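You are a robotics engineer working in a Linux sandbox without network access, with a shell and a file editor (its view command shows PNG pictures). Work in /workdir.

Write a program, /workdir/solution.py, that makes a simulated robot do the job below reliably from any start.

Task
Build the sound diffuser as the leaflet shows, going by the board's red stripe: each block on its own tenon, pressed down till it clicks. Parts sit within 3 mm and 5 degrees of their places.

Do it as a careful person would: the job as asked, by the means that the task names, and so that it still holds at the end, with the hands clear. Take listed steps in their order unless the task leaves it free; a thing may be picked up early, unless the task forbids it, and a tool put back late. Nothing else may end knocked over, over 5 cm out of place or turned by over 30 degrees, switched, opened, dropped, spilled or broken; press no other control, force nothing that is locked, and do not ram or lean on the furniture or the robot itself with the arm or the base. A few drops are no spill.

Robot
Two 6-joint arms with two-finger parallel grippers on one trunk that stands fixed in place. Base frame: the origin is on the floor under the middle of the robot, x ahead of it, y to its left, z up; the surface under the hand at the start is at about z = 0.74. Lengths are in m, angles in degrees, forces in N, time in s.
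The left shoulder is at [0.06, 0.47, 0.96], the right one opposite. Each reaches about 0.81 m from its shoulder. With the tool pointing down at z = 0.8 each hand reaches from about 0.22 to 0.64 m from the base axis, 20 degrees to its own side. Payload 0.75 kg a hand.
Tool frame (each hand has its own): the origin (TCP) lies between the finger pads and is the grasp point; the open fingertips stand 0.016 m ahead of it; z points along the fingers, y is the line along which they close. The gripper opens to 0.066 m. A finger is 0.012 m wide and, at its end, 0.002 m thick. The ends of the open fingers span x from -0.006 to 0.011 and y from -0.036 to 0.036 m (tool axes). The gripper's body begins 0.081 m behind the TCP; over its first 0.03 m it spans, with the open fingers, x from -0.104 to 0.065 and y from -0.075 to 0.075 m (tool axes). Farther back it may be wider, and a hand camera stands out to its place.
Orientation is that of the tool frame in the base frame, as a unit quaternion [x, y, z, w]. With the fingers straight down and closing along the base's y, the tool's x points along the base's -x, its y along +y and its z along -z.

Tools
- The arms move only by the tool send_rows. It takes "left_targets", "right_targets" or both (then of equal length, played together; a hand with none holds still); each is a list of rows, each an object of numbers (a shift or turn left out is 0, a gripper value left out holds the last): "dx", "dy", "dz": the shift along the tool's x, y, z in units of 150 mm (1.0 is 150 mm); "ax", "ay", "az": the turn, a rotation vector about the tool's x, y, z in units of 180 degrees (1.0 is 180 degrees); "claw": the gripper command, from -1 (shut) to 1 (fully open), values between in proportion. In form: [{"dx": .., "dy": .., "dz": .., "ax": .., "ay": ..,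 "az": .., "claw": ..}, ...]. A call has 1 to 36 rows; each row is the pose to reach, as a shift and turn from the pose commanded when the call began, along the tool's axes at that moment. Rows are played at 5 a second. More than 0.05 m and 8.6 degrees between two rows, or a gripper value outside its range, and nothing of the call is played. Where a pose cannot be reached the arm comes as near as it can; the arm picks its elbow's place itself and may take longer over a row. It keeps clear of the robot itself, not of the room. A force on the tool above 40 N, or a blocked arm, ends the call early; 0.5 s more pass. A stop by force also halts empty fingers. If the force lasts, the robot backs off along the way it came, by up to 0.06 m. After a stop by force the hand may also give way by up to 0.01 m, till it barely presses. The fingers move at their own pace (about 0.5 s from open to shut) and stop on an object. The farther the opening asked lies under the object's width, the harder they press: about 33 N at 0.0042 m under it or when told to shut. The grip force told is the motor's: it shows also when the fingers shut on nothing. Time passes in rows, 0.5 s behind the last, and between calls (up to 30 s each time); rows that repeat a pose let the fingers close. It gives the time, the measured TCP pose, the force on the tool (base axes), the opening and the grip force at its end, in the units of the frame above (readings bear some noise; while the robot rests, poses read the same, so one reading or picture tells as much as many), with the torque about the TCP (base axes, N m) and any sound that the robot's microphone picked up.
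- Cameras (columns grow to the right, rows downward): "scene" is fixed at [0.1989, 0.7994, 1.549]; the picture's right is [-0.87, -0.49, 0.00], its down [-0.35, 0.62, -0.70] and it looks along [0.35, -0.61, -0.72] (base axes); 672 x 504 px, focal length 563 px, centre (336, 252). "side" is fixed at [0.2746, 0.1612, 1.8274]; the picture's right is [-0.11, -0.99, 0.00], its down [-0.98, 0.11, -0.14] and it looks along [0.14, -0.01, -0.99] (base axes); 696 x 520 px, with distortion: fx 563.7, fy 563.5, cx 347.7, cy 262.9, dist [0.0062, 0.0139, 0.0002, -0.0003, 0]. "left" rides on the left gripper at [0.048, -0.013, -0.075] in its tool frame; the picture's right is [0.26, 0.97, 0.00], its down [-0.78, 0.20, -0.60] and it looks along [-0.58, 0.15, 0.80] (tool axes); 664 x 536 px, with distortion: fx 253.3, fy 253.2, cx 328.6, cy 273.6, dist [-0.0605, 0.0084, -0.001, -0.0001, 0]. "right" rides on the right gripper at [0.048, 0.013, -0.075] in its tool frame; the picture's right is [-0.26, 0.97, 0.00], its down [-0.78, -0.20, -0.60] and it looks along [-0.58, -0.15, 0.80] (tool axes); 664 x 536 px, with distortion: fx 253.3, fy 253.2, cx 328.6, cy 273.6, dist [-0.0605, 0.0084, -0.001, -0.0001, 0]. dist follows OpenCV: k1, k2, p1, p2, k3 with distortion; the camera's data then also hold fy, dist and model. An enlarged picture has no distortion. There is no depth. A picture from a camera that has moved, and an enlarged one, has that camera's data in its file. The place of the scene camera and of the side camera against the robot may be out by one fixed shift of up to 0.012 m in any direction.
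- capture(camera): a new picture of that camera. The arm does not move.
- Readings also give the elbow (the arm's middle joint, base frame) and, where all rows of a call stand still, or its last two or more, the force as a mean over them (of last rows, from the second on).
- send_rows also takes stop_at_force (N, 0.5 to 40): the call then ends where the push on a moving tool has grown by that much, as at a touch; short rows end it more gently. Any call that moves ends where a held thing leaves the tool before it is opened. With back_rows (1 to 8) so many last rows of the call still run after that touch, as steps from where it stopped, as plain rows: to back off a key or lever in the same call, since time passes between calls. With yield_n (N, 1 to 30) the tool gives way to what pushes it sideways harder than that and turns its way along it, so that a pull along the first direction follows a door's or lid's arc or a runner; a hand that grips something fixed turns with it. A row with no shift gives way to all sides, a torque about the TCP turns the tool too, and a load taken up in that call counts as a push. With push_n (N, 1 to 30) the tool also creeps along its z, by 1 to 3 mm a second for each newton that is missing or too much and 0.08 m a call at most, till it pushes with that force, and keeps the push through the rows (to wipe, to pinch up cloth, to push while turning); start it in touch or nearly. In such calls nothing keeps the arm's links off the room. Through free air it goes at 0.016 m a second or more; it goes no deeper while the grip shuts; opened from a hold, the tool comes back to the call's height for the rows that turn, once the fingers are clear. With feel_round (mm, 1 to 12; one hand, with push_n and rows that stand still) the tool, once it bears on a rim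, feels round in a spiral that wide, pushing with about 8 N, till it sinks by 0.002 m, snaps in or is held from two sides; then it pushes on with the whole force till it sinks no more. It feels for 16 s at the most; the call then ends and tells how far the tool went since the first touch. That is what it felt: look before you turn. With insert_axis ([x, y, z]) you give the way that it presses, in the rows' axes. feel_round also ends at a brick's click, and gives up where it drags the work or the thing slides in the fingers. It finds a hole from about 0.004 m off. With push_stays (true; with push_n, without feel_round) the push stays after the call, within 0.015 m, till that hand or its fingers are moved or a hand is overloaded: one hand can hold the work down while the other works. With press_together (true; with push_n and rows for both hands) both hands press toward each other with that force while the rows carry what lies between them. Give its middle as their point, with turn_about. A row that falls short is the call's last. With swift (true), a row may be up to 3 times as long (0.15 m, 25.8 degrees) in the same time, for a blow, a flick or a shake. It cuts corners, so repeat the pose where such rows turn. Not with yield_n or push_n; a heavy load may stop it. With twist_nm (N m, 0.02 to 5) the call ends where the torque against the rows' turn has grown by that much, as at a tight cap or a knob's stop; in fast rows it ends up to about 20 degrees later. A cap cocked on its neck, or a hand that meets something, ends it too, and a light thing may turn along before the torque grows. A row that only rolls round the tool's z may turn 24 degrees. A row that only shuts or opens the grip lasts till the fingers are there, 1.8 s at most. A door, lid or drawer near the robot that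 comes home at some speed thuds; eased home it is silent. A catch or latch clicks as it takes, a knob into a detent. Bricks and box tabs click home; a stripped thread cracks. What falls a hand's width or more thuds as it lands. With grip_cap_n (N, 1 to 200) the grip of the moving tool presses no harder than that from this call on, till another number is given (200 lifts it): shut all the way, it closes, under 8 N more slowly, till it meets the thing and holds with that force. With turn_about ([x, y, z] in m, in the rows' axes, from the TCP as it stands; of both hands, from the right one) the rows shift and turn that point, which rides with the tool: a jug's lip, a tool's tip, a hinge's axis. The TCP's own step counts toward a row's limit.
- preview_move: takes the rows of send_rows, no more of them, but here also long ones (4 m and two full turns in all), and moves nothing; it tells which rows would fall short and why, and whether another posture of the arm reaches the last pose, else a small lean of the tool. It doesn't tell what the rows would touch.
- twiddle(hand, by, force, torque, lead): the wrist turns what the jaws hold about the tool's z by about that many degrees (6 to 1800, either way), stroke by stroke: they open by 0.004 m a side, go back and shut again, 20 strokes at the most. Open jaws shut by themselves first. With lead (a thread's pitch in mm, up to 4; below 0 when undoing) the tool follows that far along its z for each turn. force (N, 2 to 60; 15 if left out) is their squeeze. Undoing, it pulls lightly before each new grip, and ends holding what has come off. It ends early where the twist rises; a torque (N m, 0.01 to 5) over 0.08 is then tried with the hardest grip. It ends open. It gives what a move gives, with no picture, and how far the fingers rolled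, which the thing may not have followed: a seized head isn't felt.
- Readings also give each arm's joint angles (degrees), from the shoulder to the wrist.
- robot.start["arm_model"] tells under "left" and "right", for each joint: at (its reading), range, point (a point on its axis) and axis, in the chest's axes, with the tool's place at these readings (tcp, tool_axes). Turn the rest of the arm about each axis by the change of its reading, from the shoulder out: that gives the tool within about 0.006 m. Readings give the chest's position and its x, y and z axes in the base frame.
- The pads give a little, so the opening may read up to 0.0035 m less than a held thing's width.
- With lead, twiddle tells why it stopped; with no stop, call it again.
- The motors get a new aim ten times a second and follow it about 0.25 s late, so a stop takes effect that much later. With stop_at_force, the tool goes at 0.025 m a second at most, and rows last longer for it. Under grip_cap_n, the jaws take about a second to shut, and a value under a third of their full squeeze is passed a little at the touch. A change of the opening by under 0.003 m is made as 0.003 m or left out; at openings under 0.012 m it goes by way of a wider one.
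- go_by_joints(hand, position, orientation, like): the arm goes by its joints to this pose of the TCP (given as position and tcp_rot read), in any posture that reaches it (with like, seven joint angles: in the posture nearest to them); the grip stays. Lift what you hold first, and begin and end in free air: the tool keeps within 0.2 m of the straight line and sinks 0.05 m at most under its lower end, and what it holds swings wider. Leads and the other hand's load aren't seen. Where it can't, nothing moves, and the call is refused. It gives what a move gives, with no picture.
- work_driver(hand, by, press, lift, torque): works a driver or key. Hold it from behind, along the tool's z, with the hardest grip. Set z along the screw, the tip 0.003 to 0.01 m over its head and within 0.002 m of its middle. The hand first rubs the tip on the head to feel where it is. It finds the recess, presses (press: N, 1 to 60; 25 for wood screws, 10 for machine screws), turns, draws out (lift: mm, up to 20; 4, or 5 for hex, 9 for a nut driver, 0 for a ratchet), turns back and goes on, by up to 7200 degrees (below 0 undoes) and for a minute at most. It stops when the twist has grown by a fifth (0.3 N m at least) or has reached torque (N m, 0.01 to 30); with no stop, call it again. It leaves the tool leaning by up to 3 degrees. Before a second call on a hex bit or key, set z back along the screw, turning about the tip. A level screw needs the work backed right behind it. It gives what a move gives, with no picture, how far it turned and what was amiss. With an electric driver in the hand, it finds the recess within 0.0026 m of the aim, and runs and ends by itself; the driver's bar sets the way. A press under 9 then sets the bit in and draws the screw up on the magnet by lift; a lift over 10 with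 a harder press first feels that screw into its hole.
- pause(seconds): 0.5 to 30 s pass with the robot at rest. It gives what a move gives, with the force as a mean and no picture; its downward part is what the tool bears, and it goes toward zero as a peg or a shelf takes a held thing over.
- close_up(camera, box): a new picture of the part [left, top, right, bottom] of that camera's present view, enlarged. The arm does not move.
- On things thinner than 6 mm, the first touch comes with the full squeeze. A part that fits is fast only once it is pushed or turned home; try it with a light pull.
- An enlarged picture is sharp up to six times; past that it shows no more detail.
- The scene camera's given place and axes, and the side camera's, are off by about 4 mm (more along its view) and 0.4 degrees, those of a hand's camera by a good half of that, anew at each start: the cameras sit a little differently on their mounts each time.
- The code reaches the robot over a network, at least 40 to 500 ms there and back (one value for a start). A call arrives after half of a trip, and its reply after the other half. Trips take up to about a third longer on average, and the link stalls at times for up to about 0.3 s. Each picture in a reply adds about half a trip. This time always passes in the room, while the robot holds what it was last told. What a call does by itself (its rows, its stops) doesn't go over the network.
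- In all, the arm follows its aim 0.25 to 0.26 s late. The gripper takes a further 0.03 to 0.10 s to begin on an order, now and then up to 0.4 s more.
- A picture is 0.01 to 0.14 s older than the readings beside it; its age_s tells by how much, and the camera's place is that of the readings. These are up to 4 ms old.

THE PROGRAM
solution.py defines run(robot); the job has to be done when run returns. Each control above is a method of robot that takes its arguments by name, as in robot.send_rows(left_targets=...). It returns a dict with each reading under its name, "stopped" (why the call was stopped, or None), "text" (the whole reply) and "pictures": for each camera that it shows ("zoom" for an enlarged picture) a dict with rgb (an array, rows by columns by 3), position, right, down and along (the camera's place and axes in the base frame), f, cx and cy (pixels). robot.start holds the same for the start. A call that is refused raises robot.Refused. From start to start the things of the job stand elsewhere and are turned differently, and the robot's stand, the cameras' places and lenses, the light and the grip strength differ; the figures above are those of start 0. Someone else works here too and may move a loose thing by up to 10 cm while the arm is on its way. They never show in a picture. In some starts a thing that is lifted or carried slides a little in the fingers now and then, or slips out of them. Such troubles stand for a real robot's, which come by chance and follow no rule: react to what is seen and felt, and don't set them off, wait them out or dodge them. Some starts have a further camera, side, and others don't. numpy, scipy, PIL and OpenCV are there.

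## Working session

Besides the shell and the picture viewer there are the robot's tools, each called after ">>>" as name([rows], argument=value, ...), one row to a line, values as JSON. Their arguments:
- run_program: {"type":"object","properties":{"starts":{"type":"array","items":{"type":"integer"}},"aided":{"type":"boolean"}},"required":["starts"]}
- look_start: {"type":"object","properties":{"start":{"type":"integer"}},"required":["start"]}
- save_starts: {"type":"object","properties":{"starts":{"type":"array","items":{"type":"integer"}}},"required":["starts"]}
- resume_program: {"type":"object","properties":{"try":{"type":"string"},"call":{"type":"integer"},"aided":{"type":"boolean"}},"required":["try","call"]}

Start 0 reads:
clock: 0.0
left_position: [0.3171, 0.1583, 1.0764]
left_tcp_rot: [0.001, 1.0, 0.005, -0.004]
left_ft_force: [0.0, -0.1, 0.4]
left_wrist_torque: [-0.04, -0.03, 0.0]
left_grip_width: 0.0661
left_finger_force: 0.1
left_joint angles: [50.5, 9.4, 0.0, 74.8, -0.1, 96.5, 50.3]
left_elbow: [0.1289, 0.387, 1.246]
right_position: [0.3192, -0.1532, 1.0547]
right_tcp_rot: [0.0, 1.0, -0.004, -0.003]
right_ft_force: [0.4, -0.1, -0.2]
right_wrist_torque: [0.03, -0.02, 0.0]
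right_grip_width: 0.0661
right_finger_force: 0.1
right_joint angles: [50.7, 10.2, 0.0, 77.9, 0.0, 92.5, 50.6]
right_elbow: [0.131, -0.3828, 1.2449]
chest position: [0.0001, -0.0, 0.9601]
chest axes: [[1.0, -0.0004, 0.0], [0.0004, 1.0, 0.0], [0.0, 0.0, 1.0]]
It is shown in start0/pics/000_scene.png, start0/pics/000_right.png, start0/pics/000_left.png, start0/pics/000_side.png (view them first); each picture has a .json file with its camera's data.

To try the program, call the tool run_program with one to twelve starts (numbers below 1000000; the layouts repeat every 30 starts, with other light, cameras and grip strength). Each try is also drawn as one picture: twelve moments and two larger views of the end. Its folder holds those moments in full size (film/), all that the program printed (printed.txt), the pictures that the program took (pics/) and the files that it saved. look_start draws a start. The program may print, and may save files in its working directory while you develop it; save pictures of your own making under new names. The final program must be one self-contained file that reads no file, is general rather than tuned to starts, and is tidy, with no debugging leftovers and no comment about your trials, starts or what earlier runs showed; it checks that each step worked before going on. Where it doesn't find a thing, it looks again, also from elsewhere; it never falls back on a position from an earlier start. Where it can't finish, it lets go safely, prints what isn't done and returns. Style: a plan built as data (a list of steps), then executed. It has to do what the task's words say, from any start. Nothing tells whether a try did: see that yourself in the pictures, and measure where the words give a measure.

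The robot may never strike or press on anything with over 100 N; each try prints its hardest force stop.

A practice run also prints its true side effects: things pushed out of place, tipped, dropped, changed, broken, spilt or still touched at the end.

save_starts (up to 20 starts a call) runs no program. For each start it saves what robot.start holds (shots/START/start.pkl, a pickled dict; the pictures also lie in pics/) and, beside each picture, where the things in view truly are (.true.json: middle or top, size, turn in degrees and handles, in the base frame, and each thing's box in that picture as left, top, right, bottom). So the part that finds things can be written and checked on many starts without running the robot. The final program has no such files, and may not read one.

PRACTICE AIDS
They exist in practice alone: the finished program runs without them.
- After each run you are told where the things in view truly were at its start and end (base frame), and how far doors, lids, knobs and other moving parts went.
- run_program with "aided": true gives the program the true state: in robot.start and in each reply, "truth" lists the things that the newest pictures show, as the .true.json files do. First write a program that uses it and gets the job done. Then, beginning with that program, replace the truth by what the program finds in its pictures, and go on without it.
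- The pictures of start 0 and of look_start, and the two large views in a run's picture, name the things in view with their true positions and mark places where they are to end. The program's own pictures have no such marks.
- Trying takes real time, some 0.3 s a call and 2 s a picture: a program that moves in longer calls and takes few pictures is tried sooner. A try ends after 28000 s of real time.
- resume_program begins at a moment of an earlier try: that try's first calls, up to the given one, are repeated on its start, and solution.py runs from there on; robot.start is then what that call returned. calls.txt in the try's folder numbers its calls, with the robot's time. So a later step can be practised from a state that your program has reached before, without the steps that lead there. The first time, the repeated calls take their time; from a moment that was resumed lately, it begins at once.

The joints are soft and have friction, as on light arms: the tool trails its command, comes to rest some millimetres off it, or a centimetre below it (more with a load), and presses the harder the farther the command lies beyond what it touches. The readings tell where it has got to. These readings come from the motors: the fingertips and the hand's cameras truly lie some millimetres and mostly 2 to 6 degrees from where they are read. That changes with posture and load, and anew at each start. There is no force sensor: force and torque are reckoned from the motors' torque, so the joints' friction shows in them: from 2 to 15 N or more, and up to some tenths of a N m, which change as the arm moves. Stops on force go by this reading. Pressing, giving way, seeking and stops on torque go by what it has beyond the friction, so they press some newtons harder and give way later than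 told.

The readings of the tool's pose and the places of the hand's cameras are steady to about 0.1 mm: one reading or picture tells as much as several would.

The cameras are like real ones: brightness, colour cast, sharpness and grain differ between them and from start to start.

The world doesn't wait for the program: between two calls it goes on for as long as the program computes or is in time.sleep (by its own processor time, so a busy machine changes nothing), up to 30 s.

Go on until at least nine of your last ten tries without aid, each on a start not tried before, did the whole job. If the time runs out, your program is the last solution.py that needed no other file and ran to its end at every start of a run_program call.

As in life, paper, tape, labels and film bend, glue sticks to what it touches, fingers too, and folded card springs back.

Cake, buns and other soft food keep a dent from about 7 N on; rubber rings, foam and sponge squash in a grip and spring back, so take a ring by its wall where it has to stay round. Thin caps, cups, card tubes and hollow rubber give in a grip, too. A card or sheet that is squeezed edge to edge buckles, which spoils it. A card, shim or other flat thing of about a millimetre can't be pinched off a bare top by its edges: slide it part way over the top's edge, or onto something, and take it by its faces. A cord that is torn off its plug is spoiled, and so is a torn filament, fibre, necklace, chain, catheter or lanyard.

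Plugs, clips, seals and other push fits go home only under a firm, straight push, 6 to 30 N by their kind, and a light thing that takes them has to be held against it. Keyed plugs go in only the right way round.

```bash
cd /workdir; ls -laR . | head -50; nproc; free -g; python3 -c "import sys, numpy, scipy, cv2, PIL; print(sys.version, numpy.__version__, scipy.__version__, cv2.__version__, PIL.__version__)"; for f in start0/pics/*.json; do echo $f; cat $f; echo; done
```

```text
.:
total 16
drwxr-xr-x  4 agent agent 4096 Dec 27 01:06 .
drwxr-xr-x 22 root  root  4096 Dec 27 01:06 ..
drwxr-xr-x  2 agent agent 4096 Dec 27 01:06 pics
drwxr-xr-x  3 agent agent 4096 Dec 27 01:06 start0

./pics:
total 8
drwxr-xr-x 2 agent agent 4096 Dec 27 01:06 .
drwxr-xr-x 4 agent agent 4096 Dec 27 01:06 ..

./start0:
total 12
drwxr-xr-x 3 agent agent 4096 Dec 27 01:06 .
drwxr-xr-x 4 agent agent 4096 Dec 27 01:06 ..
drwxr-xr-x 2 agent agent 4096 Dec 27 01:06 pics

./start0/pics:
total 1784
drwxr-xr-x 2 agent agent   4096 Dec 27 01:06 .
drwxr-xr-x 3 agent agent   4096 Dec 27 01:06 ..
-rw-r--r-- 1 agent agent    275 Jan  1  1970 000_left.json
-rw-r--r-- 1 agent agent 439009 Jan  1  1970 000_left.png
-rw-r--r-- 1 agent agent    278 Jan  1  1970 000_right.json
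-rw-r--r-- 1 agent agent 371249 Jan  1  1970 000_right.png
-rw-r--r-- 1 agent agent    197 Jan  1  1970 000_scene.json
-rw-r--r-- 1 agent agent 509697 Jan  1  1970 000_scene.png
-rw-r--r-- 1 agent agent    274 Jan  1  1970 000_side.json
-rw-r--r-- 1 agent agent 473580 Jan  1  1970 000_side.png
2
               total        used        free      shared  buff/cache   available
Mem:               3           0           3           0           0           3
Swap:              0           0           0
3.13.15 (main, Aug  5 2026, 12:25:43) [GCC 15.3.0] 2.3.5 1.16.1 4.12.0 12.3.0
start0/pics/000_left.json
{"position": [0.2701, 0.1452, 1.1516], "right": [-0.253, 0.9674, 0.0117], "down": [0.7801, 0.1969, 0.5939], "along": [0.5722, 0.1594, -0.8045], "f": 253.3, "cx": 328.6, "cy": 273.6, "fy": 253.2, "dist": [-0.0605, 0.0084, -0.001, -0.0001, 0], "model": "radial", "age_s": 0.09}
start0/pics/000_right.json
{"position": [0.2724, -0.1396, 1.1297], "right": [0.2564, 0.9666, -0.0105], "down": [0.7791, -0.2002, 0.594], "along": [0.572, -0.1605, -0.8044], "f": 253.3, "cx": 328.6, "cy": 273.6, "fy": 253.2, "dist": [-0.0605, 0.0084, -0.001, -0.0001, 0], "model": "radial", "age_s": 0.094}
start0/pics/000_scene.json
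{"position": [0.1989, 0.7994, 1.549], "right": [-0.8692, -0.4945, 0.0], "down": [-0.3541, 0.6224, -0.6981], "along": [0.3452, -0.6067, -0.716], "f": 563.1, "cx": 336.0, "cy": 252.0, "age_s": 0.093}
start0/pics/000_side.json
{"position": [0.2746, 0.1612, 1.8274], "right": [-0.1071, -0.9942, 0.0], "down": [-0.9845, 0.1061, -0.14], "along": [0.1392, -0.015, -0.9901], "f": 563.7, "cx": 347.7, "cy": 262.9, "fy": 563.5, "dist": [0.0062, 0.0139, 0.0002, -0.0003, 0], "model": "radial", "age_s": 0.066}
```

View /workdir/start0/pics/000_scene.png

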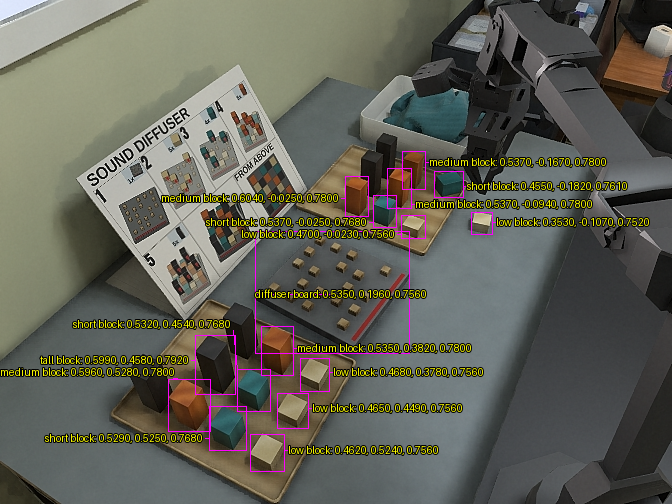

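View /workdir/start0/pics/000_side.png

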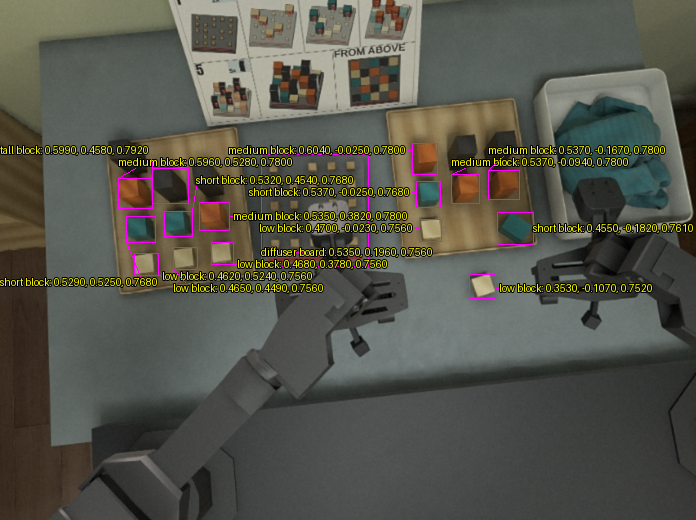

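View /workdir/start0/pics/000_left.png

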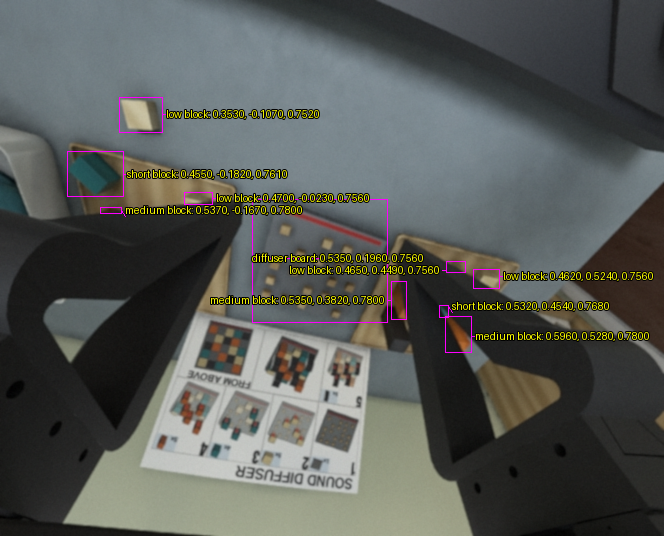

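View /workdir/start0/pics/000_right.png

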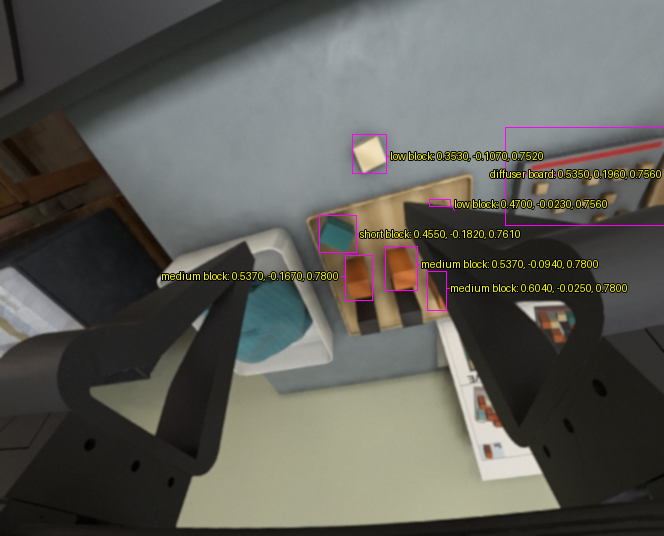

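>>> save_starts(starts=[0,1,2,3,4,5,6,7,8,9,10,11,12,13,14,15,16,17,18,19])

```text
shots/0: start.pkl, pics/000_scene.true.json, pics/000_right.true.json, pics/000_left.true.json, pics/000_side.true.json
shots/1: start.pkl, pics/000_scene.true.json, pics/000_right.true.json, pics/000_left.true.json, pics/000_side.true.json
shots/2: start.pkl, pics/000_scene.true.json, pics/000_right.true.json, pics/000_left.true.json, pics/000_side.true.json
shots/3: start.pkl, pics/000_scene.true.json, pics/000_right.true.json, pics/000_left.true.json, pics/000_side.true.json
shots/4: start.pkl, pics/000_scene.true.json, pics/000_right.true.json, pics/000_left.true.json, pics/000_side.true.json
shots/5: start.pkl, pics/000_scene.true.json, pics/000_right.true.json, pics/000_left.true.json, pics/000_side.true.json
shots/6: start.pkl, pics/000_scene.true.json, pics/000_right.true.json, pics/000_left.true.json, pics/000_side.true.json
shots/7: start.pkl, pics/000_scene.true.json, pics/000_right.true.json, pics/000_left.true.json, pics/000_side.true.json
shots/8: start.pkl, pics/000_scene.true.json, pics/000_right.true.json, pics/000_left.true.json, pics/000_side.true.json
shots/9: start.pkl, pics/000_scene.true.json, pics/000_right.true.json, pics/000_left.true.json, pics/000_side.true.json
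shots/10: start.pkl, pics/000_scene.true.json, pics/000_right.true.json, pics/000_left.true.json, pics/000_side.true.json
shots/11: start.pkl, pics/000_scene.true.json, pics/000_right.true.json, pics/000_left.true.json, pics/000_side.true.json
shots/12: start.pkl, pics/000_scene.true.json, pics/000_right.true.json, pics/000_left.true.json, pics/000_side.true.json
shots/13: start.pkl, pics/000_scene.true.json, pics/000_right.true.json, pics/000_left.true.json, pics/000_side.true.json
shots/14: start.pkl, pics/000_scene.true.json, pics/000_right.true.json, pics/000_left.true.json, pics/000_side.true.json
shots/15: start.pkl, pics/000_scene.true.json, pics/000_right.true.json, pics/000_left.true.json, pics/000_side.true.json
shots/16: start.pkl, pics/000_scene.true.json, pics/000_right.true.json, pics/000_left.true.json, pics/000_side.true.json
shots/17: start.pkl, pics/000_scene.true.json, pics/000_right.true.json, pics/000_left.true.json, pics/000_side.true.json
shots/18: start.pkl, pics/000_scene.true.json, pics/000_right.true.json, pics/000_left.true.json, pics/000_side.true.json
shots/19: start.pkl, pics/000_scene.true.json, pics/000_right.true.json, pics/000_left.true.json, pics/000_side.true.json
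```

```bash
cd /workdir; ls -R shots/0 shots/1; cat shots/0/pics/000_side.true.json; python3 -c "
import pickle
d=pickle.load(open('shots/0/start.pkl','rb'))
for k,v in d.items():
    if k=='pictures':
        for c,p in v.items(): print(c,{a:(b if a!='rgb' else b.shape) for a,b in p.items()})
    else: print(k,':',v)
"
```

```text
shots/0:
pics
start.pkl

shots/0/pics:
000_left.json
000_left.png
000_left.true.json
000_right.json
000_right.png
000_right.true.json
000_scene.json
000_scene.png
000_scene.true.json
000_side.json
000_side.png
000_side.true.json

shots/1:
pics
start.pkl

shots/1/pics:
000_left.json
000_left.png
000_left.true.json
000_right.json
000_right.png
000_right.true.json
000_scene.json
000_scene.png
000_scene.true.json
000_side.json
000_side.png
000_side.true.json
{"time_s": 0.0, "things": [{"name": "diffuser board", "centre": [0.535, 0.196, 0.756], "size": [0.2, 0.212, 0.033], "yaw": -94.0, "tilt": 0, "foot_top_z": [0.74, 0.773], "box": [261, 154, 368, 266]}, {"name": "low block", "centre": [0.462, 0.524, 0.756], "size": [0.035, 0.035, 0.024], "yaw": -88.0, "tilt": 0, "foot_top_z": [0.744, 0.768], "box": [134, 253, 158, 275]}, {"name": "low block", "centre": [0.47, -0.023, 0.756], "size": [0.035, 0.035, 0.024], "yaw": -90.0, "tilt": 0, "foot_top_z": [0.744, 0.768], "box": [419, 219, 441, 241]}, {"name": "low block", "centre": [0.465, 0.449, 0.756], "size": [0.035, 0.035, 0.024], "yaw": -88.0, "tilt": 0, "foot_top_z": [0.744, 0.768], "box": [173, 247, 197, 269]}, {"name": "low block", "centre": [0.353, -0.107, 0.752], "size": [0.035, 0.035, 0.024], "yaw": -79.0, "tilt": 0, "foot_top_z": [0.74, 0.764], "box": [469, 274, 495, 298]}, {"name": "low block", "centre": [0.468, 0.378, 0.756], "size": [0.035, 0.035, 0.024], "yaw": -88.0, "tilt": 0, "foot_top_z":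 [0.744, 0.768], "box": [211, 242, 233, 264]}, {"name": "short block", "centre": [0.455, -0.182, 0.761], "size": [0.035, 0.035, 0.048], "yaw": 48.0, "tilt": 90, "foot_top_z": [0.744, 0.779], "box": [497, 212, 533, 244]}, {"name": "short block", "centre": [0.529, 0.525, 0.768], "size": [0.035, 0.035, 0.048], "yaw": -88.0, "tilt": 0, "foot_top_z": [0.744, 0.792], "box": [126, 216, 155, 242]}, {"name": "short block", "centre": [0.537, -0.025, 0.768], "size": [0.035, 0.035, 0.048], "yaw": -90.0, "tilt": 0, "foot_top_z": [0.744, 0.792], "box": [416, 181, 440, 207]}, {"name": "short block", "centre": [0.532, 0.454, 0.768], "size": [0.035, 0.035, 0.048], "yaw": -88.0, "tilt": 0, "foot_top_z": [0.744, 0.792], "box": [164, 211, 192, 236]}, {"name": "medium block", "centre": [0.537, -0.094, 0.78], "size": [0.035, 0.035, 0.072], "yaw": -90.0, "tilt": 0, "foot_top_z": [0.744, 0.816], "box": [451, 174, 479, 203]}, {"name": "medium block", "centre": [0.535, 0.382, 0.78], "size": [0.035, 0.035, 0.072], "yaw": -88.0, "tilt": 0, "foot_top_z": [0.744, 0.816], "box": [199, 202, 229, 230]}, {"name": "medium block", "centre": [0.537, -0.167, 0.78], "size": [0.035, 0.035, 0.072], "yaw": -90.0, "tilt": 0, "foot_top_z": [0.744, 0.816], "box": [488, 170, 519, 199]}, {"name": "medium block", "centre": [0.596, 0.528, 0.78], "size": [0.035, 0.035, 0.072], "yaw": -88.0, "tilt": 0, "foot_top_z": [0.744, 0.816], "box": [118, 178, 152, 208]}, {"name": "medium block", "centre": [0.604, -0.025, 0.78], "size": [0.035, 0.035, 0.072], "yaw": -90.0, "tilt": 0, "foot_top_z": [0.744, 0.816], "box": [412, 143, 437, 174]}, {"name": "tall block", "centre": [0.599, 0.458, 0.792], "size": [0.035, 0.035, 0.096], "yaw": -88.0, "tilt": 0, "foot_top_z": [0.744, 0.84], "box": [152, 168, 188, 203]}]}stopped : None
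text : clock: 0.0
left_position: [0.3171, 0.1583, 1.0764]
left_tcp_rot: [0.001, 1.0, 0.005, -0.004]
left_ft_force: [0.0, -0.1, 0.4]
left_wrist_torque: [-0.04, -0.03, 0.0]
left_grip_width: 0.0661
left_finger_force: 0.1
left_joint angles: [50.5, 9.4, 0.0, 74.8, -0.1, 96.5, 50.3]
left_elbow: [0.1289, 0.387, 1.246]
right_position: [0.3192, -0.1532, 1.0547]
right_tcp_rot: [0.0, 1.0, -0.004, -0.003]
right_ft_force: [0.4, -0.1, -0.2]
right_wrist_torque: [0.03, -0.02, 0.0]
right_grip_width: 0.0661
right_finger_force: 0.1
right_joint angles: [50.7, 10.2, 0.0, 77.9, 0.0, 92.5, 50.6]
right_elbow: [0.131, -0.3828, 1.2449]
chest position: [0.0001, -0.0, 0.9601]
chest axes: [[1.0, -0.0004, 0.0], [0.0004, 1.0, 0.0], [0.0, 0.0, 1.0]]
clock : 0.0
left_position : [0.3171, 0.1583, 1.0764]
left_tcp_rot : [0.001, 1.0, 0.005, -0.004]
left_ft_force : [0.0, -0.1, 0.4]
left_wrist_torque : [-0.04, -0.03, 0.0]
left_grip_width : 0.0661
left_finger_force : 0.1
left_joint angles : [50.5, 9.4, 0.0, 74.8, -0.1, 96.5, 50.3]
left_elbow : [0.1289, 0.387, 1.246]
right_position : [0.3192, -0.1532, 1.0547]
right_tcp_rot : [0.0, 1.0, -0.004, -0.003]
right_ft_force : [0.4, -0.1, -0.2]
right_wrist_torque : [0.03, -0.02, 0.0]
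right_grip_width : 0.0661
right_finger_force : 0.1
right_joint angles : [50.7, 10.2, 0.0, 77.9, 0.0, 92.5, 50.6]
right_elbow : [0.131, -0.3828, 1.2449]
chest position : [0.0001, -0.0, 0.9601]
chest axes : [[1.0, -0.0004, 0.0], [0.0004, 1.0, 0.0], [0.0, 0.0, 1.0]]
scene {'position': array([0.1989, 0.7994, 1.549 ]), 'right': array([-0.8692, -0.4945,  0.    ]), 'down': array([-0.3541,  0.6224, -0.6981]), 'along': array([ 0.3452, -0.6067, -0.716 ]), 'f': 563.1, 'cx': 336.0, 'cy': 252.0, 'age_s': 0.093, 'rgb': (504, 672, 3)}
right {'position': array([ 0.2724, -0.1396,  1.1297]), 'right': array([ 0.2564,  0.9666, -0.0105]), 'down': array([ 0.7791, -0.2002,  0.594 ]), 'along': array([ 0.572 , -0.1605, -0.8044]), 'f': 253.3, 'cx': 328.6, 'cy': 273.6, 'fy': 253.2, 'dist': array([-0.0605,  0.0084, -0.001 , -0.0001,  0.    ]), 'model': 'radial', 'age_s': 0.094, 'rgb': (536, 664, 3)}
left {'position': array([0.2701, 0.1452, 1.1516]), 'right': array([-0.253 ,  0.9674,  0.0117]), 'down': array([0.7801, 0.1969, 0.5939]), 'along': array([ 0.5722,  0.1594, -0.8045]), 'f': 253.3, 'cx': 328.6, 'cy': 273.6, 'fy': 253.2, 'dist': array([-0.0605,  0.0084, -0.001 , -0.0001,  0.    ]), 'model': 'radial', 'age_s': 0.09, 'rgb': (536, 664, 3)}
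side {'position': array([0.2746, 0.1612, 1.8274]), 'right': array([-0.1071, -0.9942,  0.    ]), 'down': array([-0.9845,  0.1061, -0.14  ]), 'along': array([ 0.1392, -0.015 , -0.9901]), 'f': 563.7, 'cx': 347.7, 'cy': 262.9, 'fy': 563.5, 'dist': array([ 0.0062,  0.0139,  0.0002, -0.0003,  0.    ]), 'model': 'radial', 'age_s': 0.066, 'rgb': (520, 696, 3)}
arm_model : {'left': {'at': [50.51, 9.45, 0.0, 74.77, -0.08, 96.51, 50.35], 'range': [[-175.0, 175.0], [-104.0, 70.0], [0.0, 0.0], [2.0, 178.0], [-175.0, 175.0], [-105.0, 126.0], [-175.0, 175.0]], 'point': [[0.06, 0.47, -0.048], [0.06, 0.47, 0.0], [0.06, 0.47, 0.0], [0.1287, 0.3867, 0.2862], [0.2552, 0.2331, 0.3063], [0.3185, 0.1563, 0.3164], [0.3177, 0.1574, 0.2116]], 'axis': [[0.0, 0.0, -1.0], [0.7718, 0.6359, 0.0], [0.0, 0.0, 0.0], [0.7718, 0.6359, 0.0], [-0.6327, 0.7678, -0.1007], [0.7717, 0.636, 0.0014], [0.007, -0.0107, 0.9999]], 'slides': [False, False, False, False, False, False, False], 'tcp': [0.3172, 0.1584, 0.1166], 'tool_axes': [[-1.0, 0.0019, 0.0062], [0.0019, 0.9999, 0.0107], [-0.0062, 0.0107, -0.9999]]}, 'right': {'at': [50.75, 10.21, 0.0, 77.92, -0.04, 92.51, 50.65], 'range': [[-175.0, 175.0], [-104.0, 70.0], [0.0, 0.0], [2.0, 178.0], [-175.0, 175.0], [-105.0, 126.0], [-175.0, 175.0]], 'point': [[0.06, -0.47, -0.0481], [0.06, -0.47, 0.0], [0.06, -0.47, 0.0], [0.1307, -0.3834, 0.2847], [0.2572, -0.2286, 0.2912], [0.3205, -0.1512, 0.2945], [0.3198, -0.1522, 0.1897]], 'axis': [[0.0, 0.0, 1.0], [-0.7744, 0.6327, 0.0], [0.0, 0.0, 0.0], [-0.7744, 0.6327, 0.0], [0.6324, 0.774, 0.0326], [-0.7744, 0.6328, -0.0006], [-0.0066, -0.0091, -0.9999]], 'slides': [False, False, False, False, False, False, False], 'tcp': [0.3192, -0.1531, 0.0947], 'tool_axes': [[-1.0, -0.0009, 0.0058], [-0.0009, 1.0, -0.0091], [-0.0058, -0.0091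, -0.9999]]}}
```

>>> save_starts(starts=[20,21,22,23,24,25,26,27,28,29,30,31,32,33,34,35,36,37,38,39])

```text
shots/20: start.pkl, pics/000_scene.true.json, pics/000_right.true.json, pics/000_left.true.json, pics/000_side.true.json
shots/21: start.pkl, pics/000_scene.true.json, pics/000_right.true.json, pics/000_left.true.json, pics/000_side.true.json
shots/22: start.pkl, pics/000_scene.true.json, pics/000_right.true.json, pics/000_left.true.json, pics/000_side.true.json
shots/23: start.pkl, pics/000_scene.true.json, pics/000_right.true.json, pics/000_left.true.json, pics/000_side.true.json
shots/24: start.pkl, pics/000_scene.true.json, pics/000_right.true.json, pics/000_left.true.json, pics/000_side.true.json
shots/25: start.pkl, pics/000_scene.true.json, pics/000_right.true.json, pics/000_left.true.json, pics/000_side.true.json
shots/26: start.pkl, pics/000_scene.true.json, pics/000_right.true.json, pics/000_left.true.json, pics/000_side.true.json
shots/27: start.pkl, pics/000_scene.true.json, pics/000_right.true.json, pics/000_left.true.json, pics/000_side.true.json
shots/28: start.pkl, pics/000_scene.true.json, pics/000_right.true.json, pics/000_left.true.json, pics/000_side.true.json
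shots/29: start.pkl, pics/000_scene.true.json, pics/000_right.true.json, pics/000_left.true.json, pics/000_side.true.json
shots/30: start.pkl, pics/000_scene.true.json, pics/000_right.true.json, pics/000_left.true.json, pics/000_side.true.json
shots/31: start.pkl, pics/000_scene.true.json, pics/000_right.true.json, pics/000_left.true.json, pics/000_side.true.json
shots/32: start.pkl, pics/000_scene.true.json, pics/000_right.true.json, pics/000_left.true.json, pics/000_side.true.json
shots/33: start.pkl, pics/000_scene.true.json, pics/000_right.true.json, pics/000_left.true.json, pics/000_side.true.json
shots/34: start.pkl, pics/000_scene.true.json, pics/000_right.true.json, pics/000_left.true.json, pics/000_side.true.json
shots/35: start.pkl, pics/000_scene.true.json, pics/000_right.true.json, pics/000_left.true.json, pics/000_side.true.json
shots/36: start.pkl, pics/000_scene.true.json, pics/000_right.true.json, pics/000_left.true.json, pics/000_side.true.json
shots/37: start.pkl, pics/000_scene.true.json, pics/000_right.true.json, pics/000_left.true.json, pics/000_side.true.json
shots/38: start.pkl, pics/000_scene.true.json, pics/000_right.true.json, pics/000_left.true.json, pics/000_side.true.json
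shots/39: start.pkl, pics/000_scene.true.json, pics/000_right.true.json, pics/000_left.true.json, pics/000_side.true.json
```

```bash
cd /workdir; mkdir -p view; python3 -c "
import pickle, numpy as np, cv2, os
for g in range(5):
    ims=[]
    for s in range(g*6,g*6+6):
        if not os.path.exists(f'shots/{s}/start.pkl'): continue
        d=pickle.load(open(f'shots/{s}/start.pkl','rb'))
        im=d['pictures']['scene']['rgb'][:,:,::-1].copy()
        im=cv2.resize(im,(672,504))
        cv2.putText(im,str(s),(10,30),0,1,(0,255,255),2)
        ims.append(im)
        print(s,list(d['pictures']),d['pictures']['scene']['rgb'].shape,d['pictures']['scene']['position'],d['pictures']['scene']['f'],d['pictures']['left']['f'],d['pictures']['left']['rgb'].shape)
    while len(ims)<6: ims.append(np.zeros_like(ims[0]))
    cv2.imwrite(f'view/scene{g}.png',np.vstack([np.hstack(ims[:3]),np.hstack(ims[3:])]))
"
```

```text
0 ['scene', 'right', 'left', 'side'] (504, 672, 3) [0.1989 0.7994 1.549 ] 563.1 253.3 (536, 664, 3)
1 ['scene', 'right', 'left', 'side'] (504, 672, 3) [0.2466 0.6256 1.6748] 516.0 253.3 (536, 664, 3)
2 ['scene', 'right', 'left', 'side'] (504, 672, 3) [0.1982 0.7339 1.5613] 523.4 253.3 (536, 664, 3)
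3 ['scene', 'right', 'left', 'side'] (504, 672, 3) [0.0669 0.8738 1.4296] 660.2 253.3 (536, 664, 3)
4 ['scene', 'right', 'left', 'side'] (504, 672, 3) [0.3198 0.8227 1.482 ] 521.2 253.3 (536, 664, 3)
5 ['scene', 'right', 'left', 'side'] (504, 672, 3) [0.2414 0.9124 1.3555] 592.3 253.3 (536, 664, 3)
6 ['scene', 'right', 'left', 'side'] (504, 672, 3) [0.2628 0.9135 1.4307] 533.3 253.3 (536, 664, 3)
7 ['scene', 'right', 'left', 'side'] (504, 672, 3) [0.1576 1.0577 1.3395] 579.4 253.3 (536, 664, 3)
8 ['scene', 'right', 'left', 'side'] (504, 672, 3) [0.0841 0.8947 1.4066] 675.5 253.3 (536, 664, 3)
9 ['scene', 'right', 'left', 'side'] (504, 672, 3) [0.1388 0.8961 1.3626] 566.8 253.3 (536, 664, 3)
10 ['scene', 'right', 'left', 'side'] (504, 672, 3) [0.1147 0.8479 1.422 ] 607.4 253.3 (536, 664, 3)
11 ['scene', 'right', 'left', 'side'] (504, 672, 3) [0.3095 0.9449 1.3446] 548.6 253.3 (536, 664, 3)
12 ['scene', 'right', 'left', 'side'] (504, 672, 3) [0.1017 0.7294 1.4606] 573.8 253.3 (536, 664, 3)
13 ['scene', 'right', 'left', 'side'] (504, 672, 3) [0.3278 0.811  1.4535] 514.0 253.3 (536, 664, 3)
14 ['scene', 'right', 'left', 'side'] (504, 672, 3) [-0.0684  1.2182  1.5214] 692.4 253.3 (536, 664, 3)
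15 ['scene', 'right', 'left', 'side'] (504, 672, 3) [0.2955 0.6108 1.6294] 509.2 253.3 (536, 664, 3)
16 ['scene', 'right', 'left', 'side'] (504, 672, 3) [-0.0457  0.7699  1.3848] 691.3 253.3 (536, 664, 3)
17 ['scene', 'right', 'left', 'side'] (504, 672, 3) [0.0939 0.792  1.4561] 632.1 253.3 (536, 664, 3)
18 ['scene', 'right', 'left', 'side'] (504, 672, 3) [0.2606 0.6911 1.6286] 511.4 253.3 (536, 664, 3)
19 ['scene', 'right', 'left', 'side'] (504, 672, 3) [ 0.2896 -0.4706  1.542 ] 611.7 253.3 (536, 664, 3)
20 ['scene', 'right', 'left', 'side'] (504, 672, 3) [0.0657 0.847  1.4724] 657.4 253.3 (536, 664, 3)
21 ['scene', 'right', 'left', 'side'] (504, 672, 3) [0.1758 0.8783 1.3669] 575.9 253.3 (536, 664, 3)
22 ['scene', 'right', 'left', 'side'] (504, 672, 3) [ 0.2683 -0.4313  1.5335] 541.8 253.3 (536, 664, 3)
23 ['scene', 'right', 'left', 'side'] (504, 672, 3) [0.0643 0.7708 1.3433] 642.8 253.3 (536, 664, 3)
24 ['scene', 'right', 'left', 'side'] (504, 672, 3) [0.0957 0.903  1.3422] 610.4 253.3 (536, 664, 3)
25 ['scene', 'right', 'left', 'side'] (504, 672, 3) [0.2583 0.7343 1.4835] 520.2 253.3 (536, 664, 3)
26 ['scene', 'right', 'left', 'side'] (504, 672, 3) [0.2501 0.7864 1.5428] 507.0 253.3 (536, 664, 3)
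27 ['scene', 'right', 'left', 'side'] (504, 672, 3) [ 0.2961 -0.407   1.5279] 609.5 253.3 (536, 664, 3)
28 ['scene', 'right', 'left', 'side'] (504, 672, 3) [0.111  0.8979 1.8254] 692.4 253.3 (536, 664, 3)
29 ['scene', 'right', 'left', 'side'] (504, 672, 3) [0.209  0.6628 1.6385] 533.5 253.3 (536, 664, 3)
```

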